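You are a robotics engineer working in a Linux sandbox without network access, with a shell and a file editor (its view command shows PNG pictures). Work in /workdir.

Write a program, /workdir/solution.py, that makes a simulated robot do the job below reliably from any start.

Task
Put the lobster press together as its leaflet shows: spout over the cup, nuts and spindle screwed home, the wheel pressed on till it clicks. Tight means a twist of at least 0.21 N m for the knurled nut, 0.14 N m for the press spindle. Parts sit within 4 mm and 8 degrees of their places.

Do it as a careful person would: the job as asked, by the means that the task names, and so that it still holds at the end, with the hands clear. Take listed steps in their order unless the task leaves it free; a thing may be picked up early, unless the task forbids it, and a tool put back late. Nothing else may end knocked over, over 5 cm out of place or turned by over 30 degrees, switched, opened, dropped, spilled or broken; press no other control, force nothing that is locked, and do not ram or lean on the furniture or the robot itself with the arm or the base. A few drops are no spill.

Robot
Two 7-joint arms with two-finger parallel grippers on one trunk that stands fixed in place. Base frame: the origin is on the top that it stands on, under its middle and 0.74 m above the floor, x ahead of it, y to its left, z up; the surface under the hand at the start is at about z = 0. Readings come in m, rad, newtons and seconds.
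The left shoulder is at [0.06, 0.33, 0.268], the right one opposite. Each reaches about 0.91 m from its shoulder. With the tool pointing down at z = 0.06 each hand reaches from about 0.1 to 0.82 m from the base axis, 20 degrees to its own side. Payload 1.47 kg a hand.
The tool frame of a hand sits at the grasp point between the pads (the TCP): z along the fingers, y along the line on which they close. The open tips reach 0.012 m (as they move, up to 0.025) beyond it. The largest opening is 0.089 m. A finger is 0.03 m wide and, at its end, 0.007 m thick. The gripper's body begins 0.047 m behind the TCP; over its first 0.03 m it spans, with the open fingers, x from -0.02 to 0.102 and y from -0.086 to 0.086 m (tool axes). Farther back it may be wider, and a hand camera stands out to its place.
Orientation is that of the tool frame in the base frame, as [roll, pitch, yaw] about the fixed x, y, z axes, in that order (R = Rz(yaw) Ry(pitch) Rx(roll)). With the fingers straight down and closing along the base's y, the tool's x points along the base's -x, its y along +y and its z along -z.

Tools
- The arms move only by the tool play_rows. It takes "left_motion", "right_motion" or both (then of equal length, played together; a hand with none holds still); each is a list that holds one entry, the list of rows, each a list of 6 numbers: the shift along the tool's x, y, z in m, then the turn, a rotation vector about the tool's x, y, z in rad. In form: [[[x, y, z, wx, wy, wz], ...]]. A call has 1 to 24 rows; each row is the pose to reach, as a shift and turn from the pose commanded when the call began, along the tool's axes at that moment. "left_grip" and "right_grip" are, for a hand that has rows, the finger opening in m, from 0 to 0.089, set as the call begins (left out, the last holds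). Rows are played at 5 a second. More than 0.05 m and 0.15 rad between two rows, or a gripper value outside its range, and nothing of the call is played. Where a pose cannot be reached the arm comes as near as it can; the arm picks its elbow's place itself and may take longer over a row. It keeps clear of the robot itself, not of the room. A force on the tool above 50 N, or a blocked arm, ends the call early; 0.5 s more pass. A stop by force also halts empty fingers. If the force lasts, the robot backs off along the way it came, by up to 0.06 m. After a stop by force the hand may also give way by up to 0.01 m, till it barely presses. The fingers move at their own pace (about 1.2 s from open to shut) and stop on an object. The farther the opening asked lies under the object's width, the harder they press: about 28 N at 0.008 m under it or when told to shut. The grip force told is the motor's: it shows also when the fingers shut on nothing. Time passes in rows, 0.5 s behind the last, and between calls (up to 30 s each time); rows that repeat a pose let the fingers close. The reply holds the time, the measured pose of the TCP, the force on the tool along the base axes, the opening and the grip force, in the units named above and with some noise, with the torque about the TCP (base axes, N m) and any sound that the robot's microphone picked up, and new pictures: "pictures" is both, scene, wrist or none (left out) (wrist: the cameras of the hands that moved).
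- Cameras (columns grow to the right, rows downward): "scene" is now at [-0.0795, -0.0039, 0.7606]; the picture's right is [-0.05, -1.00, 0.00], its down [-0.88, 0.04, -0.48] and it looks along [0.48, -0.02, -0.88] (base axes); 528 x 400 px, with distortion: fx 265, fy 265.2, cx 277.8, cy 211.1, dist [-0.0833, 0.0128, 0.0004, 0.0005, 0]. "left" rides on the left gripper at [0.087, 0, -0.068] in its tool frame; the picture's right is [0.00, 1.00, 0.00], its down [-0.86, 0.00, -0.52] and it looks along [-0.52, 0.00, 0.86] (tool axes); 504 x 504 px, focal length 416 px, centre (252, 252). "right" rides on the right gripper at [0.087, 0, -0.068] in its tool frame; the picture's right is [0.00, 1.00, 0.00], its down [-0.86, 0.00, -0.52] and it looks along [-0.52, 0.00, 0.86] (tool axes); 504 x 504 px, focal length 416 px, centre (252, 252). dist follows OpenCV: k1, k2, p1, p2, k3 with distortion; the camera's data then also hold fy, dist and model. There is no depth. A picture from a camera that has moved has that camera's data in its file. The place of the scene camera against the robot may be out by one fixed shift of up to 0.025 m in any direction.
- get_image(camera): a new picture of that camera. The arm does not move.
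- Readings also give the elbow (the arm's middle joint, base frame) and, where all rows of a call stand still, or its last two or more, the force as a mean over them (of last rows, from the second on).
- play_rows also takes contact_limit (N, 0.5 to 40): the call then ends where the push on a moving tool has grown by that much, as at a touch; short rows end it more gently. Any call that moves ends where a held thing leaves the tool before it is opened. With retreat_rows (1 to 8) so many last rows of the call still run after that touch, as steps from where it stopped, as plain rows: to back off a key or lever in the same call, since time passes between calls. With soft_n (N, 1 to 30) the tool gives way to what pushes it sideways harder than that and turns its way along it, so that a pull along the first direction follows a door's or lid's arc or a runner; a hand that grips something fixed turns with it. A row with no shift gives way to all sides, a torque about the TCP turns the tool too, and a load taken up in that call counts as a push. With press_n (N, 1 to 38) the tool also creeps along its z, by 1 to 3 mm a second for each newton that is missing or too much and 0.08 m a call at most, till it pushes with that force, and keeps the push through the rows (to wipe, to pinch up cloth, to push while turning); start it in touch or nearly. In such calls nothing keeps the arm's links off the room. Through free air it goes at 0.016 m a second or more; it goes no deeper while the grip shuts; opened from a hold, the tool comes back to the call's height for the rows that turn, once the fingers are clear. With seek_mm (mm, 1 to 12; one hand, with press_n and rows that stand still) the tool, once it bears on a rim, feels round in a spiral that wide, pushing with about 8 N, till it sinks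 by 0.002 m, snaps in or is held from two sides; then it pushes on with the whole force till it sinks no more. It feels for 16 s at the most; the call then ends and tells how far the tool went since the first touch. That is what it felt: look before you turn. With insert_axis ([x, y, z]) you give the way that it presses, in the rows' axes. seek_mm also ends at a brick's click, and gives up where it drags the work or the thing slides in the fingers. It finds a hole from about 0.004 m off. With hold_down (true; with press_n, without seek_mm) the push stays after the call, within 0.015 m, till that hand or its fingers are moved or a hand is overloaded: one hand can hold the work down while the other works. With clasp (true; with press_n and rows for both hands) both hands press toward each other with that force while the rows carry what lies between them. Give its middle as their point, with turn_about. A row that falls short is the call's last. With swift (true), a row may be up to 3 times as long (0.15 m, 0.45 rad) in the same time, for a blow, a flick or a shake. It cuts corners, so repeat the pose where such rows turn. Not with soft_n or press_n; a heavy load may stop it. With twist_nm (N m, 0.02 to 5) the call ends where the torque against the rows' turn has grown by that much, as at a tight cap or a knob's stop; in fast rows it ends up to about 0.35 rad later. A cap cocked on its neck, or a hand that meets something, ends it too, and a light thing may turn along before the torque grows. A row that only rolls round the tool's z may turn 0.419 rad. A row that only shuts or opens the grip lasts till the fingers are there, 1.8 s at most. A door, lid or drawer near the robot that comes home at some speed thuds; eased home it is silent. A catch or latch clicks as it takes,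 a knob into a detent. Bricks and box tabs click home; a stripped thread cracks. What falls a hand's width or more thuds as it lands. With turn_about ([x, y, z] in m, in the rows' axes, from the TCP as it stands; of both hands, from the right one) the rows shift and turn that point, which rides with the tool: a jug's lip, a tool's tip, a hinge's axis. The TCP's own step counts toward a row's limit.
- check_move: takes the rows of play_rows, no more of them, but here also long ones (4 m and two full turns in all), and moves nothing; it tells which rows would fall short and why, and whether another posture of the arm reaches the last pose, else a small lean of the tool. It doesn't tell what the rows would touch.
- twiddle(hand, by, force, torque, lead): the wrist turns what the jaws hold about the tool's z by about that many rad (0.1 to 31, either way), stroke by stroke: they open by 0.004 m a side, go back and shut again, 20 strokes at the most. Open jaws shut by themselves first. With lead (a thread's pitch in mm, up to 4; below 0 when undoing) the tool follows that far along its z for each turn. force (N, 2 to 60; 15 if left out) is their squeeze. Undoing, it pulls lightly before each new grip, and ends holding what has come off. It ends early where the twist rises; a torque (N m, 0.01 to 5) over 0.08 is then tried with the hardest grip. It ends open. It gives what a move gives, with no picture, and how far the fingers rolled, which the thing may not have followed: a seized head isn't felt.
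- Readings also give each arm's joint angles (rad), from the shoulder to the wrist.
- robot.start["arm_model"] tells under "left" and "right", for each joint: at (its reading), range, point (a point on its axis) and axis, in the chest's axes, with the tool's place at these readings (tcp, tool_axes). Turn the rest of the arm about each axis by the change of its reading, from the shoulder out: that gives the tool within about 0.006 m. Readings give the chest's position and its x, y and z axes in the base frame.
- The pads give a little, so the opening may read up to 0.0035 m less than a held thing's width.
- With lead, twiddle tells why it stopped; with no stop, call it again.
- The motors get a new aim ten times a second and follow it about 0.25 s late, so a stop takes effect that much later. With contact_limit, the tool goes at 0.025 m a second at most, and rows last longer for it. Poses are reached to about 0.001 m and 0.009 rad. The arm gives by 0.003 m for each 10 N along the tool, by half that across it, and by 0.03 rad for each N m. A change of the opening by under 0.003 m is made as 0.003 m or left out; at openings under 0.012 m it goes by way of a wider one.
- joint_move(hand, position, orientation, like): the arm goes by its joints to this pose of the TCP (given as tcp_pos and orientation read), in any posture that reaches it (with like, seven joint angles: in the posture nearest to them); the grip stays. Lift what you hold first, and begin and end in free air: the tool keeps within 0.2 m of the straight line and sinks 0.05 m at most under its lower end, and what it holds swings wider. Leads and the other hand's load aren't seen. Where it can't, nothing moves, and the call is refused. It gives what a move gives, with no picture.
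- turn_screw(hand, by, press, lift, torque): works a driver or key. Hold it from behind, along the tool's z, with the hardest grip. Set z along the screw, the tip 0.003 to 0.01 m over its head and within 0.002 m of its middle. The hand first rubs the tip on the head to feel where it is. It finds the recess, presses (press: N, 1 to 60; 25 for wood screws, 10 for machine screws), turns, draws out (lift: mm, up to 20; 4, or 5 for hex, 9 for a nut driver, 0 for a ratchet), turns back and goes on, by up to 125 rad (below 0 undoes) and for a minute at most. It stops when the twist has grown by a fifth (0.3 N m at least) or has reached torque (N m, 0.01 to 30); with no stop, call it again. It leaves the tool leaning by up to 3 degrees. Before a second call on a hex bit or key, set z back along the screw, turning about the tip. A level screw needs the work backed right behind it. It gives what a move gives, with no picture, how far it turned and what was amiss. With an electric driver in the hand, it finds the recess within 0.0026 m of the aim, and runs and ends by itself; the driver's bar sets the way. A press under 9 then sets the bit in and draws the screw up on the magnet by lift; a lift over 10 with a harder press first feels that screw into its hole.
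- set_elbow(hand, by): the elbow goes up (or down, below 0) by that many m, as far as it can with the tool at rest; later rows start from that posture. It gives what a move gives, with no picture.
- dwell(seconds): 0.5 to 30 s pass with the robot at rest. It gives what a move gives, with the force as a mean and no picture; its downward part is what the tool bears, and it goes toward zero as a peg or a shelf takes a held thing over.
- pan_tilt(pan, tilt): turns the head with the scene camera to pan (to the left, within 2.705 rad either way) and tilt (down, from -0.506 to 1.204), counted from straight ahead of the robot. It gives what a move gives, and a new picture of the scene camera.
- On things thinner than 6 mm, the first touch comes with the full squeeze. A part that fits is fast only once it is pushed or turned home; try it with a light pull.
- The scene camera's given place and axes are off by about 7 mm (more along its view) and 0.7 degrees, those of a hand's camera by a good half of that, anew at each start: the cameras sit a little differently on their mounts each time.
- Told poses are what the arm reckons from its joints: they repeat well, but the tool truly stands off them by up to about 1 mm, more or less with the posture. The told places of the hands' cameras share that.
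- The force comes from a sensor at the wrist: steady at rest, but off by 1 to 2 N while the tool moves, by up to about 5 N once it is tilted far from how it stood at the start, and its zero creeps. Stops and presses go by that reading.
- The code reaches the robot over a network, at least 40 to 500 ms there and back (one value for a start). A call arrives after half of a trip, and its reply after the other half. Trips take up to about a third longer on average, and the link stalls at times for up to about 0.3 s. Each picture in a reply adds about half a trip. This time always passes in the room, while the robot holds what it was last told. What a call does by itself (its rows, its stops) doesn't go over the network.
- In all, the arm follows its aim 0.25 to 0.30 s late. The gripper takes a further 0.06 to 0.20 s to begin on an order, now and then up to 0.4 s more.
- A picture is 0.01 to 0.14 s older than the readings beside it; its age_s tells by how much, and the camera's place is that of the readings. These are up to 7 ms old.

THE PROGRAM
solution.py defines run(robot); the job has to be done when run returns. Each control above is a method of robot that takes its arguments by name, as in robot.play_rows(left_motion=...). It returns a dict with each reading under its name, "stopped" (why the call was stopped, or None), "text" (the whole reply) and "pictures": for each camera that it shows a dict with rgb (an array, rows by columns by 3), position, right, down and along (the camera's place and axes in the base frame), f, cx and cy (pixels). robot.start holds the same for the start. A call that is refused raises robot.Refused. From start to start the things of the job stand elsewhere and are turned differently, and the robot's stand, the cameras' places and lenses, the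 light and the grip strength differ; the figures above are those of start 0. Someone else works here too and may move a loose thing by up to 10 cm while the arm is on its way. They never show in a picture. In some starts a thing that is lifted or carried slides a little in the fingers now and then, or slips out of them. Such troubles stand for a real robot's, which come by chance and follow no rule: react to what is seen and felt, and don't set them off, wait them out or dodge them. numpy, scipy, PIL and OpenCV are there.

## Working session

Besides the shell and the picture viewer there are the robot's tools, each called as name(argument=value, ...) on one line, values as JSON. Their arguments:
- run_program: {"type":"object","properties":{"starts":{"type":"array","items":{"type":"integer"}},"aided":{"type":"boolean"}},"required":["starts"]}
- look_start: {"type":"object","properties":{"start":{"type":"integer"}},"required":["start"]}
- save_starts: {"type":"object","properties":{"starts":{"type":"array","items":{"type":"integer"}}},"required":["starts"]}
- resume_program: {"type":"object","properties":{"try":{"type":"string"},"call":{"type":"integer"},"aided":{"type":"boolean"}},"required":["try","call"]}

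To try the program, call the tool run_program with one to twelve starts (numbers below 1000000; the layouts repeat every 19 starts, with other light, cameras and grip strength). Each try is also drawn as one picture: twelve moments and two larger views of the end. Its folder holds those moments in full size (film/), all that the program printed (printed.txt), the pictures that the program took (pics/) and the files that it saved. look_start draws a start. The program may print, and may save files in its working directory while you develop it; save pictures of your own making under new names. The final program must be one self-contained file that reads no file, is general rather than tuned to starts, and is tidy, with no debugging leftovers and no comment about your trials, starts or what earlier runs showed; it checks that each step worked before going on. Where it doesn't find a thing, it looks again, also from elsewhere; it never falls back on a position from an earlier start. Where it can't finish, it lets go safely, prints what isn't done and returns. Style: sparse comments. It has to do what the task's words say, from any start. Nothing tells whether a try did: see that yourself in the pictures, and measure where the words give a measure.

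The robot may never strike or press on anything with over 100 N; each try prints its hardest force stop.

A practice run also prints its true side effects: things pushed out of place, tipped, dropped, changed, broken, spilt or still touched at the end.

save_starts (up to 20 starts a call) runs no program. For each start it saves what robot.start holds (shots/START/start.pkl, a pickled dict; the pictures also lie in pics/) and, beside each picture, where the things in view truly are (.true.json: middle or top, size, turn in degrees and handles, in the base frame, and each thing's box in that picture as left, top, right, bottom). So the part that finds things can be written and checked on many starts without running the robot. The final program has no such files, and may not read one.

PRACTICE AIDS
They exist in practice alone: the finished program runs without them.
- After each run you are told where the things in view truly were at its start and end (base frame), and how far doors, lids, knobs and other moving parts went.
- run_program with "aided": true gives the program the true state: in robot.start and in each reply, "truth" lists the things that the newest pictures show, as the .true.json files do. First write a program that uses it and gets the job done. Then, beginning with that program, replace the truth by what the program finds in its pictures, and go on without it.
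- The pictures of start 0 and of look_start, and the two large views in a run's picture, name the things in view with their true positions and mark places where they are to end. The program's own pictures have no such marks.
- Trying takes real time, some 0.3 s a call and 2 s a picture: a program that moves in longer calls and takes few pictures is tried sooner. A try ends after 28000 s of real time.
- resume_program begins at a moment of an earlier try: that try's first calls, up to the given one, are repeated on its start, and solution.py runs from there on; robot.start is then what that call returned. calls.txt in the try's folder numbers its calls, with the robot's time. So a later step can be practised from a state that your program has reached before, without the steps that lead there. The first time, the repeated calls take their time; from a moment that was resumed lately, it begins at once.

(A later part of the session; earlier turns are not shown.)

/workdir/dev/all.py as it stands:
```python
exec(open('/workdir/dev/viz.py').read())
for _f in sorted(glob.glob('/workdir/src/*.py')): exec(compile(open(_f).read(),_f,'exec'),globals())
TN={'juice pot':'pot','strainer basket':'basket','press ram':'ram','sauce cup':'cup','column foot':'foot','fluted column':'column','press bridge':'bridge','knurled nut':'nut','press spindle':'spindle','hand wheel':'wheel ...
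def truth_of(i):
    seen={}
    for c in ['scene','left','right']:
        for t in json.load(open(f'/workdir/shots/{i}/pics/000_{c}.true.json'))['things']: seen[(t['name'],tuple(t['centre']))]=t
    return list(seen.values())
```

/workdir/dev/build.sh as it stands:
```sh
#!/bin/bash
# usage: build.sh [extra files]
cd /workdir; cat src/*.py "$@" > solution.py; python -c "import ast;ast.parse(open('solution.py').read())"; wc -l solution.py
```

```bash
cd /workdir; cat src/g_eyes.py src/h_grasp.py
```

```text
# ---------------------------------------------------------------- finding things

FIRMLY_HELD = vec(0.001, 0.0003, 0.001, 0.003, 0.003, 0.003)
LOOSELY_HELD = vec(0.003, 0.0006, 0.003, 0.01, 0.06, 0.01)
SEATED = vec(0.001, 0.001, 0.001, 0.005, 0.005, 0.04)
FINGER_EDGES = [[(15, 46.4, 11.5), (15, 50.4, 11.5)], [(12, 44.4, 11.2), (-11, 44.4, 11.2)],
                [(-14.05, 44.4, 8.2), (-14.05, 44.4, -8.8)], [(15, 52.2, 10), (15, 52.2, -4)]]
FINGERS = Shape("fingers", [Tube([(0, 0, -60), (0, 0, -61)], 0.1)],
                [np.array(edge) * [1, side, 1] for edge in FINGER_EDGES for side in (-1, 1)], math.tau, 1)


def mount_by_fingers(views, mount):
    """Shifts the camera so that the wide-open fingers are where all the pictures show them."""
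    lens = copy.copy(views[0])
    lens.pose = mount
    field = np.mean([v.field / np.sqrt(norm(v.field)[..., None] + 1e-9) for v in views], 0)
    field = cv2.GaussianBlur(field.astype(np.float32), (0, 0), 1.2)
    points, along = (np.vstack(x) for x in zip(*FINGERS.creases))
    tx, ty = unit(lens.project(points + 1e-4 * along) - lens.project(points)).T
    across, deep = np.arange(-13, 13.1, 0.5) * MM, np.arange(-12, 12.1, 1.0) * MM
    shifts = np.stack(np.meshgrid(across, across, deep), -1).reshape(-1, 3) @ mount.R.T
    scores = []
    for some in np.array_split(shifts, 16):
        found = sample(field, lens.project(points - some[:, None]))
        scores.append(found[..., 0] @ (ty * ty - tx * tx) - found[..., 1] @ (2 * tx * ty))
    return mount.shifted(shifts[np.concatenate(scores).argmax()])


def calibrate(views, base, mount):
    """Fits the camera's mount and the base's pose together, to the fingers and the base as seen from several sides."""
    loose = vec(0.004, 0.004, 0.004, 0.006, 0.006, 0.006, 0.02, 0.02, 0.0005, 0.001, 0.001, 0.03)
    x = np.zeros(12)
    near = [copy.copy(v) for v in views]
    for view in near:
        view.free = view.frame

    def posed(x):
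        d = x * loose
        camera = nudged(mount, vec(0, 0, 0), d[:6])
        for view, twin in zip(views, near):
            view.pose, twin.pose = view.tool @ camera, camera
        return camera, [nudged(base, base.p, d[6:])] * len(views) + [Pose()] * len(near)

    for spread in (6, 4.5, 3, 2, 1.5, 1.2, 1, 0.8, 0.7):
        pose = posed(x)[1][0]
        traces = [Trace(v, BASE, pose, math.ceil(2.2 * spread + 1), v.cover) for v in views]
        traces += [Trace(v, FINGERS, Pose(), 3) for v in near]
        slopes = [[t.shift(p) / 0.01 for t, p in zip(traces, posed(x + 0.01 * e)[1])] for e in np.eye(12)]
        x = settle(traces, [np.stack(s, 1) for s in zip(*slopes)], x, [spread] * 3)
    camera, poses = posed(x)
    scores = [t.weight @ t.support(p) / (t.weight.sum() + 2) for t, p in zip(traces, poses)]
    return camera, Thing(BASE, poses[0], min(min(scores[:len(views)]), max(scores[len(views):])))


def vantage(target, distance, yaw, lean=0.0):
    """The tool pose that puts the target in the open part of the hand camera's picture."""
    R = tool_down(yaw, lean)
    return Pose(target - R @ (CAMERA + distance * vec(-0.39, 0, 0.92)), R)


class Chart:
    """How much each spot of the bench still needs looking at."""

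    def __init__(self, world, hands, near, spread):
        spots = np.stack(np.meshgrid(np.arange(-0.05, 0.9, 0.025), np.arange(-1, 1, 0.025), [0.012]), -1).reshape(-1, 3)
        spots[:, 2] += world.floor(spots)
        room = np.min([MAST.distance(spots), *(norm((spots - hand.arm.foot)[:, :2]) - 0.06 for hand in hands)], 0)
        behind = (np.abs(world.leaflet.pose.local(spots) - [0.2, 0, 0]) < [0.2, 0.21, 1]).all(1)
        self.world, self.hands, self.spots = world, hands, spots[(room > 0.015) & ~behind]
        self.need = 1 / (1 + (norm((self.spots - near)[:, :2]) / spread) ** 3)

    def framed(self, view, points):
        inside = np.abs(view.project(points) - view.centre).max(1) < view.centre.min() - 25
        return inside & view.shows(points) & (norm(points - view.pose.p) < 0.56)

    def visible(self, view, points):
        seen = self.framed(view, points)
        for cover in [view.robot, *self.world.things()]:
            seen[seen] = ~cover.hides(points[seen], view.pose.p)
        return seen

    def mark(self, view):
        self.need[self.framed(view, self.spots)] *= 0.7
        self.need[self.visible(view, self.spots)] *= 0.1

    def outlooks(self, suspect):
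        """Hands and tool poses, first those that show the suspect from a new side and the most of what is needed."""
        points, need, targets = self.spots, self.need, []
        if suspect is None:
            for spot in points[np.argsort(-need)[:500]]:
                if all(norm(spot - t) > 0.09 for t in targets):
                    targets.append(spot)
        else:
            targets = [suspect.middle + 0.05 * heading(a) for a in np.arange(4) * math.pi / 2] + [suspect.middle]
            points, need = np.vstack([points, suspect.dots[::8]]), np.r_[need, np.full(len(suspect.dots[::8]), 15.0)]
        options = []
        for hand, target, yaw in itertools.product(self.hands, targets, np.arange(12) * math.pi / 6):
            pose = vantage(target, 0.4 if suspect is None else 0.36, yaw)
            if 0.22 < norm((pose.p - hand.arm.foot)[:2]) < 0.62 and self.world.walls(pose.p) > 0.1:
                lens = copy.copy(hand.lens)
                lens.pose = pose @ hand.mount
                if suspect is None or all(parallax([lens, v], suspect.middle) > 0.4 for v in suspect.backers):
                    shift, turn = hand.pose.gap_to(pose)
                    ease = 1 / (1 + 0.3 * shift + 0.08 * turn + 0.4 * hand.parked)
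                    options.append((need[self.framed(lens, points)].sum() * ease, ease, lens, hand, pose))
        options.sort(key=lambda o: -o[0])
        trunks = self.hands[0].trunk() + self.hands[1].trunk()
        for first in range(0, min(len(options), 150), 30):
            for option in options[first:first + 30]:
                option[2].robot = trunks
            rated = sorted(options[first:first + 30], key=lambda o: -need[self.visible(o[2], points)].sum() * o[1])
            yield from (option[3:] for option in rated)


class Eyes:
    def __init__(self, link, world, hands):
        self.link, self.world, self.hands = link, world, hands

    def overview(self, picture):
        view = View(picture, told_pose(picture))
        view.robot = self.hands[0].body() + self.hands[1].body()
        return view

    def find_press(self):
        """Finds the base and the leaflet with the head camera."""
        picture = self.link.state["pictures"]["scene"]
        for pan, tilt in ((0, 1.05), (-0.4, 1.0), (0.4, 1.0), (0, 0.8), (None, None)):
            view = self.overview(picture)
            rests = [Pose(R=yaw_rot(a)) for a in np.arange(-0.36, 0.37, 0.06)]
            hunch = sweep(view, BASE, rests, vec(0.4, 0, 0), 0.45, view.free)[0]
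            if hunch.score > 0.38:
                base = fit([view], BASE, hunch.pose, vec(0.01, 0.01, 0.015, 0.005, 0.005, 0.05), 3, [view.robot])
                rests = [Pose(UP * base.pose.p[2], yaw_rot(base.pose.yaw + a)) for a in np.arange(-0.3, 0.31, 0.03)]
                hunches = sweep(view, LEAFLET, rests, base.pose((0.15, 0, 0)), 0.2, view.free, count=4)
                leaflet = max((fit([view], LEAFLET, h.pose, vec(0.01, 0.01, 0.002, 0.002, 0.002, 0.03), 3, [view.robot])
                               for h in hunches), key=lambda t: t.score)
                if leaflet.score > 0.4:
                    for thing in (base, leaflet):
                        thing.pose = Pose(thing.pose.p * [1, 1, 0], yaw_rot(thing.pose.yaw))
                    self.world.base, self.world.leaflet = base, leaflet
                    return
            if pan is not None:
                picture = self.link.call("pan_tilt", pan=pan, tilt=tilt)["pictures"]["scene"]
        raise Setback("the press is not in sight")

    def visit(self, hand, poses):
        """Takes a picture from the first of the poses that the hand can get to."""
        hand.other.park()
        for detour in (False, True):
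            for pose in poses:
                if self.world.clearance(hand.outline().at(pose))[0] < 0.03 or hand.posture_for(pose)[1] > 2.5:
                    continue
                try:
                    hand.travel(pose, grip=WIDE, detour=detour)
                    return hand.look()
                except Setback:
                    continue
        return None

    def calibrate(self, hand):
        world, views, yaws = self.world, [], []
        target = world.base.pose((-0.025, 0, 0.03))
        for turn in range(4):
            if len(views) == 3:
                break
            now = hand.pose.yaw + math.pi
            free = [a for a in np.arange(0, math.tau, 0.26) if all(abs(wrap(a - b)) > 1.4 for b in yaws)]
            free.sort(key=lambda a: abs(wrap(a - now)))
            view = self.visit(hand, [vantage(target, d, a) for a in free for d in (0.4, 0.46)])
            if view is not None:
                view.cover = [view.robot, world.leaflet]
                views.append(view)
                yaws.append(view.tool.yaw + math.pi)
        if len(views) < 2:
            raise Setback("the press can't be looked at")
        mount = mount_by_fingers(views, hand.mount)
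        for view in views:
            view.mount_on(view.tool, mount, view.gap)
        rests = [Pose(R=yaw_rot(world.base.pose.yaw + a)) for a in (-0.04, -0.02, 0, 0.02, 0.04)]
        found = [sweep(v, BASE, rests, world.base.pose.p, 0.07, v.free, slack=4)[0].pose for v in views]
        mount, base = calibrate(views, Pose(np.median([f.p for f in found], 0), world.base.pose.R), mount)
        if base.score < 0.5:
            raise Setback("the press doesn't look as expected")
        hand.mount, hand.site, hand.lens = mount, base.pose, views[0]
        level = Pose(base.pose.p * [1, 1, 0], yaw_rot(base.pose.yaw))
        world.leaflet.pose = level @ world.base.pose.inv() @ world.leaflet.pose
        world.base.pose = level
        return views

    def search(self, near, spread, views=(), upset=(), limit=16):
        """Looks over the bench, from `near` outward, until nothing is missing."""
        spotter, chart, checked = Spotter(self.world), Chart(self.world, self.hands, near, spread), []
        spotter.views = list(views)
        for view in views:
            chart.mark(view)
            spotter.study(view, upset)
        for _ in range(limit):
            if not any(map(spotter.wanted, (BOARD, *KIT))):
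                return
            suspect = max((s for s in spotter.suspects if sum(norm(s.middle - p) < 0.03 for p in checked) < 2),
                          key=lambda s: s.score, default=None)
            if suspect is not None:
                checked.append(suspect.middle)
            views = (self.visit(hand, [pose]) for hand, pose in chart.outlooks(suspect))
            view = next((v for v in views if v is not None), None)
            if view is not None:
                chart.mark(view)
                spotter.views.append(view)
                spotter.study(view, upset)

    def confirm(self, part, views):
        """Measures a loose part anew from close by; False if it is no longer there."""
        spotter, view, shape = Spotter(self.world), views[-1], part.shape
        starts = [part]
        if len(views) == 1:
            rest = part.pose.shifted(-part.middle * [1, 1, 0])
            starts += sweep(view, shape, [rest], part.middle, 0.025, view.free, slack=3, count=1)
        found = max((spotter.refine(views, t, 6 / len(views), part) for t in starts), key=lambda t: t.evidence)
        if shape is POT:
            found = spotter.refine(views, spotter.with_spout(views, found), 3, part)
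        log("   confirm", (found.middle - part.middle) * 1000, found.score, found.tilt, found.seen, view.n)
        if found.score < 0.48 or not coloured_right(view, found):
            return False
        part.pose = found.pose
        return True

    def check_hold(self, hand):
        """Measures how the held part sits between the pads."""
        view, shape, tool = hand.look(), hand.held.shape, hand.pose
        expected, pinch = tool @ hand.held.pose, tool((0, 0, 0.017))
        firm = fit([view], shape, expected, FIRMLY_HELD, 4, frame=tool.R, about=pinch)
        shifts = np.stack(np.meshgrid(np.arange(-14, 15), [0], np.arange(-14, 23)), -1).reshape(-1, 3) * MM @ tool.R.T
        votes, hunches = view.votes(3) * view.free, []
        for tip in np.arange(-0.75, 0.76, 0.03):
            pose = expected.turned(rot(tip * tool.R[:, 1]), pinch)
            score = scan(view, votes, pose, [x[::2] for x in shape.edges(pose.local(view.pose.p))], shifts)
            hunches.append(Thing(shape, pose.shifted(shifts[score.argmax()]), score.max()))
        starts = [firm, *sorted(hunches, key=lambda t: -t.score)[:4]]
        slid = max((fit([view], shape, t.pose, LOOSELY_HELD, 5, frame=tool.R, about=pinch) for t in starts),
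                   key=lambda t: t.evidence)
        for f in (firm, slid):
            d = tool.inv() @ f.pose
            log("   inhand", (d(shape.middle) - hand.held.middle) * 1000, rotvec(d.R @ hand.held.pose.R.T) * 1000, f.score, f.evidence, view.n)
        found = slid if slid.score > firm.score + 0.05 and slid.evidence > firm.evidence else firm
        hand.held.pose = tool.inv() @ found.pose

    def inspect(self, hand, shape, place):
        """The part that should sit at the place, as it shows from where the hand is or else from two more sides."""
        goal, covers, views = hand.site @ place, self.world.things(), []
        for turn in (None, 2.1, -2.1):
            if turn is None:
                views.append(hand.look())
            else:
                yaws = views[0].tool.yaw + math.pi + turn + vec(0, 0.5, -0.5, 1, -1)
                views += filter(None, [self.visit(hand, [vantage(goal(shape.middle), d, a) for a in yaws for d in (0.25, 0.36)])])
            covers = [t for t in covers if t.pose.gap_to(goal)[0] > 0.02 or t.shape is not shape]
            seated = fit(views, shape, goal, SEATED, 4, covers)
            log("   inspect", (seated.pose.p - goal.p) * 1000, seated.pose.gap_to(goal)[1], seated.score, seated.seen, views[-1].n)
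            if seated.score > 0.55:
                return seated
        starts = [goal.raised(dz) for dz in (0, 0.005, 0.01)]
        return max((fit(views, shape, pose, PROPPED, 8, covers) for pose in starts), key=lambda t: t.evidence)


# ---------------------------------------------------------------- choosing a grasp

# Cost, point between the pads, width there and how far the tips reach past that point (mm).
HOLDS = {
    CUP: [(0, (0, 0, 20), 42, 10), (0.6, (0, 0, 26), 42, 5)],
    POT: [(0, (0, y, 50), 6, 14) for y in (-43.3, 43.3)],
    BASKET: [(0, (0, 0, 74), 82, 7)] + [(0.8, (0, y, 74), 6, 7) for y in (-38.3, 38.3)],
    RAM: [(0, (0, 0, 89), 27.8, 11)],
    FOOT: [(0, (0, 0, 10), 31.8, 6), (0.7, (0, 0, 14), 31.8, 3.5)],
    COLUMN: [(0, (0, 0, 88), 22.4, 10)],
    BRIDGE: [(abs(x) / 30, (x, 0, 10), 30, 6.5) for x in (0, -22, 22, -45, 45)],
    NUT: [(0, (0, 0, 10), 29, 6.5), (0.7, (0, 0, 13), 29, 3)],
    SPINDLE: [(0, (0, 0, 35.5), 27.6, 4.5)],
    WHEEL: [(0, (0, 0, 17), 23.8, 3.5)],
}
SCREW_HOLDS = {NUT: (0, (0, 0, 10), 29, 4.5), SPINDLE: (0, (0, 0, 36.5), 27.6, 4.5)}
LEANS = (0, 0.35, -0.35, 0.6, -0.6, 0.8, -0.8, 1.0, -1.0)


class Grasp:
    """A tool pose in the part's frame; spinning it about the part's axis by any of `spins` is as good."""

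    def __init__(self, cost, tool, width, spins):
        self.cost, self.tool, self.width, self.spins = cost, tool, width, spins

    def on(self, pose, spin):
        return pose @ Pose(R=yaw_rot(spin)) @ self.tool


def spins_of(shape):
    return np.arange(0, math.tau - 0.01, shape.period or math.tau / 36)


@cache
def grasps(shape):
    found = []
    turns = {POT: np.arange(18) * math.tau / 18, WHEEL: np.arange(4) * math.tau / 24}.get(shape, [0.0])
    for (cost, point, width, past), lean, turn in itertools.product(HOLDS[shape], LEANS, turns):
        R = tool_down(0, lean)
        for aside, price in ((9, 0.8), (0, 1.3), (-9, 2.2)) if lean else ((0, 0.0),):
            spot = vec(aside * MM * np.sign(lean), 0, tip_depth(width * MM) - past * MM)
            tool = Pose(R=yaw_rot(turn)) @ Pose(vec(*point) * MM - R @ spot, R)
            found.append(Grasp(cost + price + 1.2 * abs(lean), tool, width * MM, spins_of(shape)))
    return sorted(found, key=lambda g: g.cost)


class Plan:
    def __init__(self, cost, hand, part, goal, grasp, take, leave):
        self.cost, self.hand, self.part, self.goal, self.grasp = cost, hand, part, goal, grasp
        (self.spin, self.opening), (self.end_spin, self.release) = take, leave

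    @property
    def tool(self):
        return self.grasp.on(self.part.pose, self.spin)


def backed(tool, distance):
    """The tool drawn back: along its fingers for the first bit, then upward."""
    first = min(distance, 0.03)
    return tool.shifted(-first * tool.axis + (distance - first) * UP)


class Planner:
    def __init__(self, world, hands):
        self.world, self.hands, self.failed = world, hands, []

    def stances(self, shape, pose, grasp, but=None):
        """(cost, tool pose, spin, opening) for each way in which the gripper fits round the part there."""
        spins = [s for s in grasp.spins if grasp.on(pose, s).axis[2] < -0.35]
        if not spins:
            return []
        tools, itself, found = [grasp.on(pose, s) for s in spins], Thing(shape, pose), {}
        for play, price in ((0.007, 0.0), (0.0032, 0.5)):
            opening = min(grasp.width + 2 * play + (0.004 if grasp.width < 0.01 else 0), WIDE)
            balls = gripper_balls(opening)
            sink = tip_depth(grasp.width) - tip_depth(opening)
            stages = [balls.at(*(backed(t, d) for t in tools)) for d in (-sink, 0.015, 0.03, 0.06, 0.1)]
            own = (itself.distance(stages[0].centres) - balls.radii).min(1)
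            table = (stages[0].centres[..., 2] - balls.radii).min(1)
            fitting = np.flatnonzero((own > 0.0008) & (table > 0.0012))
            if not len(fitting):
                continue
            rooms = np.min([self.world.clearance(Balls(s.centres[fitting], s.radii), but=but) for s in stages], 0)
            for i, room in zip(fitting, rooms):
                cost = price + 0.9 * max(0, 1 - room / 0.003) + 0.5 * max(0, 1 - room / 0.015)
                if room > 0.0008 and (i not in found or cost < found[i][0]):
                    found[i] = cost, tools[i], spins[i], opening
        return list(found.values())

    def easiest(self, hand, stances, before, other, limit=math.inf):
        """The cheapest stance that the arm can take, both at the part and above it."""
        def extra(tool):
            repeats = sum(h is hand and t.gap_to(tool)[0] < 0.025 and t.gap_to(tool)[1] < 0.6 for h, t in self.failed)
            return 0.06 * before.gap_to(tool)[1] + 2 * repeats

        best = limit, None
        for cost, tool, spin, opening in sorted(((c + extra(t), t, *rest) for c, t, *rest in stances), key=lambda s: s[0]):
            if cost >= best[0] - 0.15:
                break
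            if not 0.13 < norm((tool.p - 0.25 * tool.axis - hand.arm.foot)[:2]) < 0.8:
                continue
            q, strain = hand.posture_for(tool, other)
            if cost + strain < best[0]:
                above = hand.arm.follow(q, [backed(tool, d) for d in (0.03, 0.08, 0.14)])
                if above is not None and hand.elbow_room(above, other).min() > 0.005:
                    best = cost + strain, (spin, opening)
        return best

    def plan(self, part, goal, limit=9.0, hands=None):
        """The best way to take the part and leave it at the goal, or None."""
        best = None
        bodies = {h: h.other.parked_body() for h in hands or self.hands}
        for grasp in grasps(part.shape):
            if grasp.cost > limit:
                break
            takes = self.stances(part.shape, part.pose, grasp, part)
            leaves = takes and self.stances(part.shape, goal, grasp, part)
            for hand in bodies if leaves else ():
                reach = norm((part.pose.p - hand.arm.foot)[:2])
                cost = grasp.cost + 0.15 * hand.parked + 2.5 * max(0.0, reach - 0.45)
                taking, take = self.easiest(hand, takes, hand.pose, bodies[hand], limit - cost - min(t[0] for t in leaves))
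                if take is not None:
                    leaving, leave = self.easiest(hand, leaves, grasp.on(part.pose, take[0]), bodies[hand], limit - cost - taking)
                    if leave is not None:
                        limit = cost + taking + leaving
                        best = Plan(limit, hand, part, goal, grasp, take, leave)
        return best

    def free_spots(self, hand, shape, but=None):
        """Level places with room round them, those that both hands reach easily first."""
        spots = np.stack(np.meshgrid(np.arange(0.15, 0.6, 0.02), np.arange(-0.7, 0.7, 0.02), [0.03]), -1).reshape(-1, 3)
        room = np.min([self.world.walls(spots) - 0.08, *(t.distance(spots - 0.02 * UP) for t in self.world.things(but))], 0)
        reaches = [norm((spots - h.arm.foot)[:, :2]) for h in (hand, hand.other)]
        cost = np.abs(reaches[0] - 0.38) + 0.3 * np.maximum(reaches[1] - 0.55, 0) - 4 * np.minimum(room - shape.size, 0.07)
        cost[~(room > shape.size + 0.012) | (self.world.floor(spots) != 0)] = math.inf
        found = []
        for i in np.argsort(cost)[:np.isfinite(cost).sum()]:
            if all(norm(spots[i] - p) > 0.1 for p in found):
                found.append(spots[i])
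        return [spot * [1, 1, 0] for spot in found[:3]]

    def staging(self, part):
        """A way to put the part down where it is handier, and as near to upright as can be."""
        shape = part.shape
        for tip in (0, *shape.tips)[shape is SPINDLE:]:
            best = None
            for hand in self.hands:
                for spot, yaw in itertools.product(self.free_spots(hand, shape, part)[:2], spare_yaws(shape, tip)):
                    best = self.plan(part, shape.resting(tip, yaw).shifted(spot), best.cost - 0.5 if best else 9.0, [hand]) or best
            if best is not None:
                return best
        return None


def spare_yaws(shape, tip):
    return np.arange(4) * math.pi / 2 if tip or shape in (POT, BRIDGE) else [0.0]
```

```bash
cd /workdir; cat src/j_job.py; cat tmp/t8.py dev/data.py dev/viz.py dev/aid.py dev/blob.sh tmp/t1.py
```

```text
# ---------------------------------------------------------------- the job

THREAD_PITCH, THREAD_LENGTH = 1.5, 9.3 * MM


class Step:
    """A part's place on the base (mm). It starts to engage `lead` above where it rests before it is made fast."""

    def __init__(self, shape, place, lead, yaw=0.0, torque=0.0):
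        self.shape, self.lead, self.torque = shape, lead * MM, torque
        self.place = Pose(vec(*place) * MM, yaw_rot(yaw))
        self.rest = self.place.raised(THREAD_LENGTH if torque else 1.2 * MM if shape is WHEEL else 0.0)


STEPS = [Step(CUP, (-82, 0, 20), 5.5), Step(POT, (0, 0, 20), 5.5, math.pi), Step(BASKET, (0, 0, 24), 62),
         Step(RAM, (0, 0, 28), 78),
         *(Step(FOOT, (0, y, 20), 148) for y in (80, -80)),
         *(Step(COLUMN, (0, y, 38), 130) for y in (80, -80)),
         Step(BRIDGE, (0, 0, 138), 30, math.pi / 2),
         *(Step(NUT, (0, y, 156), 3, torque=0.31) for y in (80, -80)),
         Step(SPINDLE, (0, 0, 127.8), 19, torque=0.21), Step(WHEEL, (0, 0, 170.2), 14.5, math.pi / 2)]


def aligned(hand, goal):
    """The tool pose, near the present one, that puts the held part at the goal."""
    now, period = hand.pose @ hand.held.pose, hand.held.shape.period
    R = swing(now.axis, goal.axis)
    if period:
        turn = rotvec(goal.R @ (R @ now.R).T) @ goal.axis
        R = rot(goal.axis * ((turn + period / 2) % period - period / 2)) @ R
    return Pose(goal.p, R @ now.R) @ hand.held.pose.inv()


class Job:
    def __init__(self, robot):
        self.link, self.world = Link(robot), World()
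        self.hands = [Hand(name, self.link, self.world) for name in HANDS]
        self.hands[0].other, self.hands[1].other = self.hands[1], self.hands[0]
        self.eyes, self.planner = Eyes(self.link, self.world, self.hands), Planner(self.world, self.hands)
        self.lost, self.seated, self.done = None, {}, []

    def survey(self):
        self.eyes.find_press()
        views = [view for hand in self.hands for view in self.eyes.calibrate(hand)]
        self.eyes.search(self.world.base.pose.p, 0.5, views)

    def choose(self, step):
        """A plan that takes a part to its place, or else to a handier spot."""
        world, shape = self.world, step.shape
        if not any(t.shape is shape for t in world.loose):
            world.loose = [t for t in world.loose if not (shape in SMALL_BRASS and t.shape in SMALL_BRASS)]
            self.eyes.search(world.base.pose.p, 0.6, upset=[shape], limit=24)
        parts, best = [t for t in world.loose if t.shape is shape], None
        if not parts:
            raise Setback("is not in sight")
        for part in parts:
            best = self.planner.plan(part, world.base.pose @ step.rest, best.cost if best else 9.0) or best
        if best is not None:
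            return best, True
        for part in parts:
            best = self.planner.staging(part)
            if best is not None:
                return best, False
        self.planner.failed.clear()
        world.loose.remove(parts[0])
        raise Lost(shape, parts[0].middle, "can't be grasped where it seems to be")

    def approach(self, plan):
        """Brings the open fingers round the part, measuring it on the way."""
        hand, part, views = plan.hand, plan.part, []
        hand.other.park()
        hand.travel(backed(plan.tool, 0.11), [backed(plan.tool, 0.03), plan.tool], grip=plan.opening)
        planned = part.pose
        for distance in (0.04, 0.012):
            views.append(hand.look())
            if not self.eyes.confirm(part, views):
                self.world.loose.remove(part)
                raise Lost(part.shape, part.middle, "is no longer where it was")
            shift, turn = planned.gap_to(part.pose)
            if shift > 0.004 or turn > 0.1:
                raise Moved("lies otherwise than it seemed")
            if hand.move(backed(plan.tool, distance), step=0.012, contact_limit=6):
                raise Setback("the hand met something")
        if hand.move(plan.tool, step=0.004, contact_limit=5) and hand.pose.gap_to(plan.tool)[0] > 0.003:
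            raise Setback("the fingers met something")

    def take(self, plan):
        hand, part = plan.hand, plan.part
        try:
            self.approach(plan)
            hand.grip(0.0)
            note(hand, "gripped", plan.tool)
            if abs(hand.gap - plan.grasp.width) > 0.003:
                hand.grip(plan.opening)
                raise Setback("the fingers missed it")
        except Setback as trouble:
            if not isinstance(trouble, (Lost, Moved)):
                self.planner.failed.append((hand, plan.tool))
            if hand.pose.gap_to(plan.tool)[0] < 0.08:
                hand.move(backed(hand.pose, 0.07), step=0.02)
            raise
        held, planned = hand.pose.inv() @ part.pose, plan.tool.inv() @ part.pose
        held.p[1] = planned.p[1]
        hand.held, hand.pinch = Thing(part.shape, held), hand.gap
        self.world.loose.remove(part)
        hand.move(hand.pose.raised(0.04), step=0.012)

    def bring(self, hand, goal, lead, end, opening):
        """Holds the part just above the goal; gives the tool pose that will set it there."""
        hand.travel(end.raised(lead + 0.025), [end])
        self.eyes.check_hold(hand)
        end = aligned(hand, goal)
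        fingers = gripper_balls(opening).at(end, backed(end, 0.03))
        way = glide(hand.pose, end.raised(lead + 0.01)) + glide(end.raised(lead + 0.01), end)
        if (self.world.clearance(fingers).min() < -0.001 or (fingers.centres[..., 2] - fingers.radii).min() < -0.001
                or hand.arm.follow(hand.q, way) is None):
            raise Setback("has slid too far in the fingers")
        hand.move(end.raised(lead + 0.012))
        hand.settle(end.raised(lead + 0.004))
        return end

    def slide_on(self, hand, lead, end):
        """Lowers the held part into its place; False if it stays on the rim."""
        def above():
            return hand.pose.p[2] - end.p[2]

        rim = max(lead - 0.0035, 0.003)
        hand.sink(end.p[2] + max(lead - 0.01, -0.004), 0.002, 6)
        note(hand, "entered", end)
        if above() > rim and lead > 0.004:
            hand.seek(8, 3)
            note(hand, "sought", end)
        if above() > rim + (0.002 if lead < 0.004 else 0):
            return False
        for _ in range(4 if lead > 0.006 else 0):
            if above() > 0.008:
                hand.sink(end.p[2] + 0.005, 0.005, 9)
            if above() < 0.008:
                hand.sink(end.p[2] - 0.004, 0.002, 6)
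            note(hand, "slid", end)
            if above() < 0.003:
                break
            hand.relax()
        return above() < max(0.003, lead - 0.03)

    def let_go(self, hand, opening):
        hand.held = None
        hand.grip(opening)
        hand.move(backed(hand.pose, 0.075), step=0.02)

    def set_down(self, hand, goal, end, opening):
        shape = hand.held.shape
        end = self.bring(hand, goal, 0.004, end, opening)
        hand.sink(end.p[2] - 0.006, 0.002, 4)
        self.let_go(hand, opening)
        self.world.loose.append(Thing(shape, goal))

    def put_aside(self, hand):
        """Sets the held part down on a free spot."""
        shape, other = hand.held.shape, hand.other.body()
        grasp = Grasp(0.0, hand.held.pose.inv(), hand.pinch, spins_of(shape))
        hand.move(hand.pose.raised(0.03))
        for tip in (0, *shape.tips)[shape is SPINDLE:]:
            for spot, yaw in itertools.product(self.planner.free_spots(hand, shape), spare_yaws(shape, tip)):
                goal = shape.resting(tip, yaw).shifted(spot)
                leave = self.planner.easiest(hand, self.planner.stances(shape, goal, grasp), hand.pose, other)[1]
                if leave is not None:
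                    return self.set_down(hand, goal, grasp.on(goal, leave[0]), leave[1])
        raise Setback("can't be put down")

    def put(self, step):
        plan, direct = self.choose(step)
        hand = plan.hand
        log("==", step.shape.name, hand.name, "cost", plan.cost, "lean", angle(plan.grasp.tool.axis, -UP), direct, "#", _c[0]); snap(self)
        self.take(plan)
        if not direct:
            self.set_down(hand, plan.goal, plan.grasp.on(plan.goal, plan.end_spin), plan.release)
            raise Moved("had to be set down and taken anew")
        goal = hand.site @ step.rest
        end = plan.grasp.on(goal, plan.end_spin)
        try:
            for tries_left in (2, 1, 0):
                end = self.bring(hand, goal, step.lead, end, plan.release)
                if self.slide_on(hand, step.lead, end):
                    break
                hand.move(hand.pose.raised(end.p[2] + step.lead + 0.02 - hand.pose.p[2]), step=0.012)
                if not tries_left:
                    raise Setback("doesn't go into its place")
        except Setback as trouble:
            if not isinstance(trouble, Lost):
                self.planner.failed.append((hand, end))
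            raise
        self.let_go(hand, plan.release)
        self.accept(hand, step)

    def accept(self, hand, step):
        found, goal = self.eyes.inspect(hand, step.shape, step.rest), hand.site @ step.rest
        shift, turn = found.pose.gap_to(goal)
        if found.score < 0.45:
            raise Lost(step.shape, goal.p, "doesn't show in its place")
        if shift > 0.0032 or turn > 0.09:
            self.world.loose.append(found)
            raise Moved("doesn't sit right")
        self.seated[step] = Thing(step.shape, self.world.base.pose @ step.rest)
        self.world.placed.append(self.seated[step])

    def reach_over(self, part, tool_in_part, opening):
        """Brings a hand, pointing straight down, to a part that is on the press."""
        grasp = Grasp(0.0, tool_in_part, opening, np.arange(24) * math.tau / 24)
        stances = [(0.0, grasp.on(part.pose, spin), spin, opening) for spin in grasp.spins]
        rated = [(*self.planner.easiest(h, stances, h.pose, h.other.parked_body()), h) for h in self.hands]
        _, stance, hand = min(rated, key=lambda r: r[0] + 0.6 * r[2].parked)
        if stance is None:
            raise Setback("is out of reach")
        tool = grasp.on(hand.site @ self.world.base.pose.inv() @ part.pose, stance[0])
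        self.planner.failed.append((hand, tool))
        hand.other.park()
        hand.travel(tool.raised(0.04), [tool], grip=opening)
        hand.settle(tool.raised(0.018))
        return hand, tool

    def screw_home(self, step):
        part = self.seated[step]
        _, point, width, past = SCREW_HOLDS[step.shape]
        grip = Pose(vec(*point) * MM + UP * (tip_depth(width * MM) - past * MM), DOWN)
        hand, tool = self.reach_over(part, grip, (width + 14) * MM)
        home = (hand.site @ step.place @ grip).p
        hand.sink(tool.p[2], 0.004, 6)
        tight = 0
        for _ in range(7):
            reply = self.link.call("twiddle", hand=hand.name, by=15.0, lead=THREAD_PITCH, torque=step.torque)
            note(hand, "twiddle", Pose(home, tool.R))
            tight = tight + 1 if "torque" in (reply.get("stopped") or "") else 0
            if tight == 2:
                break
            pose = hand.pose
            hand.settle(Pose((*home[:2], max(home[2], pose.p[2])), swing(pose.axis, -UP) @ pose.R))
        hand.move(hand.pose.raised(0.06), step=0.02, grip=0.07)
        found = self.eyes.inspect(hand, step.shape, step.place)
        if tight < 2 or found.pose.gap_to(hand.site @ step.place)[0] > 0.003:
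            raise Setback("isn't screwed home")
        part.pose = self.world.base.pose @ step.place

    def press_home(self, step):
        """Pushes on the hub with the shut fingers until it clicks."""
        part, quiet = self.seated[step], self.seated[step].quiet
        hand, tool = self.reach_over(part, Pose(UP * (0.027 + tip_depth(0)), DOWN), 0.0)
        hand.sink(tool.p[2] - 0.005, 0.002, 4)
        for force in (20, 30, 38):
            if not any(word in " ".join(self.link.sounds[quiet:]) for word in ("snap", "click")):
                hand.play([hand.pose] * 10, press_n=force)
                note(hand, f"press {force}", tool)
        hand.move(hand.pose.raised(0.06), step=0.02)
        if not any(word in " ".join(self.link.sounds[quiet:]) for word in ("snap", "click")):
            raise Setback("hasn't clicked")

    def tidy_up(self):
        """Puts down what a hand still holds and looks for what went astray."""
        for hand in self.hands:
            if hand.held is not None:
                self.put_aside(hand)
        if self.lost is not None:
            lost, self.lost = self.lost, None
            self.eyes.search(lost.near, 0.12, upset=[lost.shape], limit=12)

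    def carry_out(self, step):
        self.planner.failed.clear()
        for _ in range(12):
            try:
                self.tidy_up()
                quiet = len(self.link.sounds)
                if step not in self.seated:
                    self.put(step)
                    self.seated[step].quiet = quiet
                if step.torque:
                    self.screw_home(step)
                elif step.shape is WHEEL:
                    self.press_home(step)
                self.done.append(step)
                return
            except Setback as trouble:
                print(f"The {step.shape.name}: {trouble}.")
                if isinstance(trouble, Lost):
                    self.lost = trouble
        raise Setback(f"the {step.shape.name} could not be put in place")

    def withdraw(self):
        for hand in self.hands:
            try:
                if hand.held is not None:
                    self.put_aside(hand)
            except Setback:
                pass
            if self.world.base is not None:
                hand.park()


def run(robot):
    job = Job(robot)
    try:
        job.survey()
        for step in STEPS:
            job.carry_out(step)
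    except Setback as trouble:
        print(f"Giving up: {trouble}.")
    job.withdraw()
    left = [step.shape.name for step in STEPS if step not in job.done]
    print("Not done: " + ", ".join(left) + "." if left else "The press is put together.")
exec(open('dev/data.py').read())
for run in SURVEYS[int(sys.argv[1])::2]:
    job,views,truth=dataset(run); w=job.world; sp=Spotter(w); print('==',run)
    pf=f'tmp/w_{run}.pkl'
    if not os.path.exists(pf):
        sp.views=views[:6]
        for k,v in enumerate(views):
            if k>=6: sp.views.append(v)
            sp.study(v)
        pickle.dump([(t.shape.name,t.pose.p,t.pose.R) for t in [w.board]+w.loose],open(pf,'wb'))
    S={s.name:s for s in [*KIT,BOARD]}; w.board,*w.loose=[Thing(S[n],Pose(p,R)) for n,p,R in pk(pf)]
    for h in job.hands: h.parked=False
    out=''
    for step in STEPS:
        t0=time.process_time()
        try: plan,direct=job.choose(step)
        except Setback as e: out+=f'{step.shape.name} FAIL {e} {time.process_time()-t0:.0f}s; '; w.placed.append(Thing(step.shape,w.base.pose@step.place)); continue
        out+=f"{step.shape.name} {plan.hand.name[0]} {plan.cost:.1f}"+(f" l{angle(plan.grasp.tool.axis,-UP):.2f}" if angle(plan.grasp.tool.axis,-UP)>0.01 else '')+('' if direct else ' STAGE')+f' {time.process_time()-t0:.0f}s; '
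        w.loose.remove(plan.part); w.placed.append(Thing(step.shape,w.base.pose@step.place))
    print(out)
exec(open('/workdir/dev/all.py').read()); exec(open('/workdir/dev/pnp.py').read()); exec(open('/workdir/dev/offline.py').read()); exec(open('/workdir/dev/aid.py').read())
def dataset(run,snapf=None):
    """job (restored), views, truth dicts"""
    d=f'/workdir/runs/{run}'; n=int(run.split('start')[1])
    job,more=offline(snapf or sorted(glob.glob(d+'/s*.pkl'))[0],n%19); views=[]; truth={}
    H={h.name:h for h in job.hands}
    for f in sorted(glob.glob(d+'/v*.pkl')):
        c=pk(f); h=H[c['hand']]; job.link.state.update(c['state']); job.link.state['pictures']={h.name:c}
        v=View(c,h.pose@h.mount); v.mount_on(h.pose,h.mount,h.gap); v.hand=h.name; v.n=int(f[-7:-4]); v.state=c['state']; v.held=c.get('held'); v.truth=c.get('truth')
        v.robot=h.other.body()+Balls(h.arm.balls(h.q[None])[:,TRUNK_BALLS],h.arm.radii[TRUNK_BALLS]); views.append(v)
        for t in c.get('truth') or []:
            if t['name'] in TN: truth[(t['name'],tuple(t['centre']))]=t
    return job,views,list(truth.values())
def tcentre(t):
    p=vec(*t['centre'])
    if TN[t['name']] is POT: p-=0.015*heading(math.radians(t['yaw'])-math.pi/2)
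    return p
SURVEYS=['016_start1','016_start2']+[f'017_start{i}' for i in (24,25,28,31,32,35)]
import pickle,time,sys,json,glob,os
def load(files):
    for f in files: exec(open('/workdir/src/'+f).read(),globals())
def pk(f): return pickle.load(open(f,'rb'))
def view_of(f,hand,mount=None):
    c=pk(f); s=c['state']
    tool=Pose(s[hand+'_tcp_pos'],Rotation.from_euler('xyz',s[hand+'_orientation']).as_matrix())
    mount=mount or tool.inv()@told_pose(c); v=View(c,tool@mount); v.mount_on(tool,mount,s[hand+'_finger_gap']); v.told=told_pose(c); v.cover=[]; v.truth=c.get('truth'); return v
def overlay(v,things,sc=2,crop=None,size=400,mask=False,gamma=0.8):
    if crop is not None:
        uv=v.project(crop.pose(crop.shape.skin)); c=(uv.min(0)+uv.max(0))/2; half=min(np.ptp(uv,axis=0).max()*0.6+6,252)
        sc=size/2/half; M=np.array([[-sc,0,size/2+sc*c[0]],[0,-sc,size/2+sc*c[1]]]); dim=(size,size)
    else:
        h,w=v.rgb.shape[:2]; dim=(int(w*sc),int(h*sc))
        M=np.array([[-sc,0,dim[0]-sc/2],[0,-sc,dim[1]-sc/2]]) if v.tool is not None else np.array([[sc,0,0],[0,sc,0.]])
    src=(255*(v.rgb[:,:,::-1]/255.)**gamma).astype(np.uint8)
    if mask: src[v.free==0]=src[v.free==0]//2+np.array([80,0,0],np.uint8)
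    im=cv2.warpAffine(src,M,dim,flags=cv2.INTER_CUBIC)
    for t in things:
        tr=Trace(v,t.shape,t.pose,3)
        if not len(tr.uv): continue
        s=tr.support(t.pose); U=tr.uv@M[:,:2].T+M[:,2]
        for p,q in zip(U,s): cv2.circle(im,(int(p[0]*16),int(p[1]*16)),14,(0,255,0) if q>0.4 else (0,0,255),-1,cv2.LINE_AA,4)
        cv2.putText(im,f'{t.shape.name} {t.score:.2f}',(3,14) if crop is not None else tuple(U.min(0).astype(int)),0,0.45,(255,255,0),1)
    return im
def montage(ims,ncol,name='tmp/a.png'):
    ims=list(ims); H=max(i.shape[0] for i in ims); W=max(i.shape[1] for i in ims)
    ims=[cv2.copyMakeBorder(i,0,H-i.shape[0],0,W-i.shape[1],0) for i in ims]
    while len(ims)%ncol: ims.append(ims[0]*0)
    cv2.imwrite('/workdir/'+name,np.vstack([np.hstack(ims[i:i+ncol]) for i in range(0,len(ims),ncol)]))

TN={'juice pot':POT,'strainer basket':BASKET,'press ram':RAM,'sauce cup':CUP,'column foot':FOOT,'fluted column':COLUMN,'press bridge':BRIDGE,'knurled nut':NUT,'press spindle':SPINDLE,'hand wheel':WHEEL,'parts board':BOARD}
def from_truth(t):
    sh=TN[t['name']]; yaw=math.radians(t['yaw'])+(-math.pi/2 if sh is POT else math.pi/2 if sh is BOARD else 0)
    p=vec(*t['centre'][:2],t['foot_top_z'][0])
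    if sh is POT: p-=0.015*heading(yaw)
    return Thing(sh,Pose(p,yaw_rot(yaw)))
def setup_old(robot):
    link=Link(robot); world=World(); hands=[Hand(n,link,world) for n in HANDS]
    hands[0].other,hands[1].other=hands[1],hands[0]
    return link,world,hands,Eyes(link,world,hands),Planner(world,hands)
#!/bin/bash
echo "BLOB='$(base64 -w0 $1)'" > /workdir/tmp/blob.py
exec(open('dev/all.py').read())
for i in range(19):
    T=truth_of(i); s=f'{i:2d} '
    names=[TN.get(t['name'],t['name']) for t in T]
    for t in T:
        n=TN.get(t['name'],t['name'])
        if n in('leaflet',): continue
        s+=f"{n[:4]}({t['centre'][0]*100:.0f},{t['centre'][1]*100:.0f}"+(f",z{t['centre'][2]*1000:.0f}t{t['tilt']}" if t['tilt'] else (f",^{t['foot_top_z'][0]*1000:.0f}" if t['foot_top_z'][0]>0.002 else ''))+') '
    print(s,len(T))
```

View /workdir/start0/pics/000_scene.png

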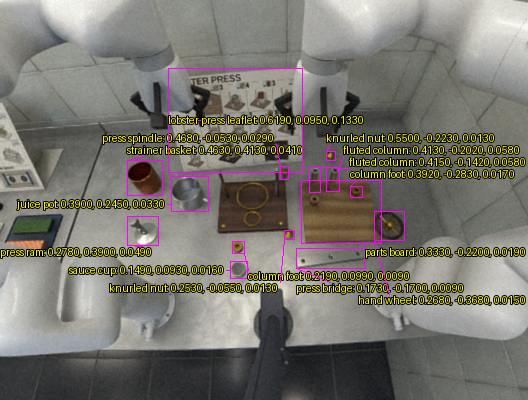

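```bash
cd /workdir; cp -r src tmp/src_bak2; dev/build.sh dev/hooks.py; python tmp/t1.py
```

```text
2054 solution.py
 0 pot(39,24) bask(46,41) ram(28,39) cup(15,9) foot(39,-28,^8) colu(42,-14,^8) foot(22,10) colu(41,-20,^8) brid(17,-17) nut(25,-6) nut(55,-22) spin(47,-5) whee(27,-37,z15t6) boar(33,-22)  15
 1 pot(37,35) bask(34,50) ram(22,17) cup(14,1) foot(22,7) colu(45,-8,^8) foot(21,-9) colu(45,-14,^8) brid(19,-24) nut(36,-19,^8) nut(33,-4,z18t33) spin(53,-26,z13t74) whee(37,-35) boar(37,-16)  15
 2 pot(42,2) bask(28,24) ram(22,-4) cup(10,3) foot(47,-32) colu(45,-38,^8) foot(19,-17) colu(45,-44,^8) nut(47,-26) nut(31,-61) whee(48,-54,z20t14) boar(37,-46)  13
 3 pot(19,4) bask(56,33) ram(29,28) cup(28,19) foot(41,19) colu(45,-13,^8) foot(22,-8) colu(45,-19,^8) brid(28,-21,^8) nut(40,-37) nut(35,-25,^8) spin(18,-21) whee(48,-28,z20t13) boar(37,-21)  15
 4 pot(35,14) bask(50,33) ram(19,-7) cup(12,20) foot(20,-19) colu(45,-23,^8) foot(14,-21) colu(45,-29,^8) brid(28,-31,^8) nut(39,-18) nut(29,-46) spin(39,-23,^9) whee(42,-36,^8) boar(37,-31)  15
 5 pot(43,-1) bask(35,15) ram(23,-11) cup(18,-2) foot(45,-34,z13t16) colu(46,-39,^8) foot(26,-66) colu(46,-45,^8) brid(17,-52) nut(21,-32) nut(30,-50,^8) spin(22,-20) whee(49,-58,z20t13) boar(38,-47)  15
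 6 pot(43,18) bask(50,39) ram(25,21) cup(16,-3) foot(15,8) colu(45,-18,^8) foot(45,-12) colu(45,-24,^8) brid(22,-30,z14t5) nut(17,-15) spin(22,11) whee(42,-31,^8) boar(37,-26)  14
 7 pot(35,16) bask(53,22) ram(36,34) cup(24,17) foot(19,-5) colu(45,-23,^8) foot(25,8) colu(45,-29,^8) brid(30,-45,z15t4) nut(16,-11) nut(24,-11) spin(39,-51) whee(51,-39,z15t6) boar(37,-31)  15
 8 pot(35,27) bask(35,44) ram(22,40) cup(13,21) foot(12,-10) colu(40,-8,^8) foot(32,-2) colu(40,-14,^8) brid(16,-25) nut(13,5) nut(28,-33) spin(19,7) whee(39,-23,^8) boar(32,-16)  15
 9 pot(37,36) bask(23,30) ram(6,11) cup(22,22) colu(35,-13,^8) foot(36,-2) colu(35,-19,^8) brid(19,-18,^8) nut(15,7) nut(10,-11) spin(5,-22) whee(50,-30) boar(27,-21)  14
10 pot(44,30) bask(47,45) ram(22,42) cup(21,23) foot(24,12) colu(45,-8,^8) foot(48,0) colu(45,-14,^8) brid(22,-17,z14t4) nut(28,-5,^8) nut(33,-31) spin(40,-12,^8) whee(49,-25,z15t6) boar(37,-16)  15
11 pot(30,26) bask(44,37) ram(18,45) cup(47,11) foot(21,14) colu(45,-8,^8) foot(39,-35) colu(45,-14,^8) brid(15,-5) nut(19,-25) nut(24,-34) spin(35,-1) whee(42,-21,^8) boar(37,-16)  15
12 pot(28,19) bask(40,32) ram(20,34) cup(6,18) foot(27,-31,^8) colu(34,-17,^8) foot(25,-45) colu(34,-23,^8) brid(17,-25,^8) nut(23,-22,^8) nut(6,-22) spin(39,-0) whee(38,-33,z20t13) boar(26,-25)  15
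13 pot(45,33) ram(18,10) cup(35,33) foot(64,-19) colu(45,-8,^8) foot(16,1) colu(45,-14,^8) brid(33,-33) nut(35,-2) nut(16,-10) spin(46,13) whee(42,-21,^8) boar(37,-16)  14
14 pot(34,31) bask(40,49) ram(28,44) cup(18,24) foot(16,1) colu(40,-8,^8) foot(19,8) colu(40,-14,^8) brid(23,-16,^8) nut(44,-3) nut(21,-29) spin(28,-20,^8) whee(40,-23,^8) boar(32,-16)  15
15 pot(42,29) bask(47,48) ram(18,26) cup(24,3) foot(30,-6,^8) colu(45,-8,^8) foot(36,-33) colu(45,-14,^8) brid(25,-20,z17t10) nut(48,-2) nut(37,-19,^8) spin(12,-2) whee(48,-24,^8) boar(37,-16)  15
16 pot(36,16) bask(29,35) ram(23,11) cup(8,11) foot(42,-3) colu(42,-28,^8) foot(44,-38,^8) colu(42,-34,^8) brid(18,-42,z14t3) nut(33,-18) nut(27,-20) spin(50,-28) whee(8,-18) boar(34,-36)  15
17 pot(35,15) bask(45,34) ram(27,34) cup(14,0) foot(12,7) colu(41,-14,^8) foot(29,-30,^8) colu(41,-20,^8) brid(24,-13,^8) nut(10,-18) nut(25,-44) spin(41,-3) whee(43,-30,^8) boar(33,-23)  15
18 pot(42,5) bask(28,16) ram(8,11) cup(27,7) foot(61,-37) colu(45,-30,^8) foot(22,-13) colu(45,-36,^8) brid(21,-45,z14t3) nut(30,-23) nut(41,-40,^8) spin(46,-11) whee(47,-53,z15t6) boar(38,-39)  15
```

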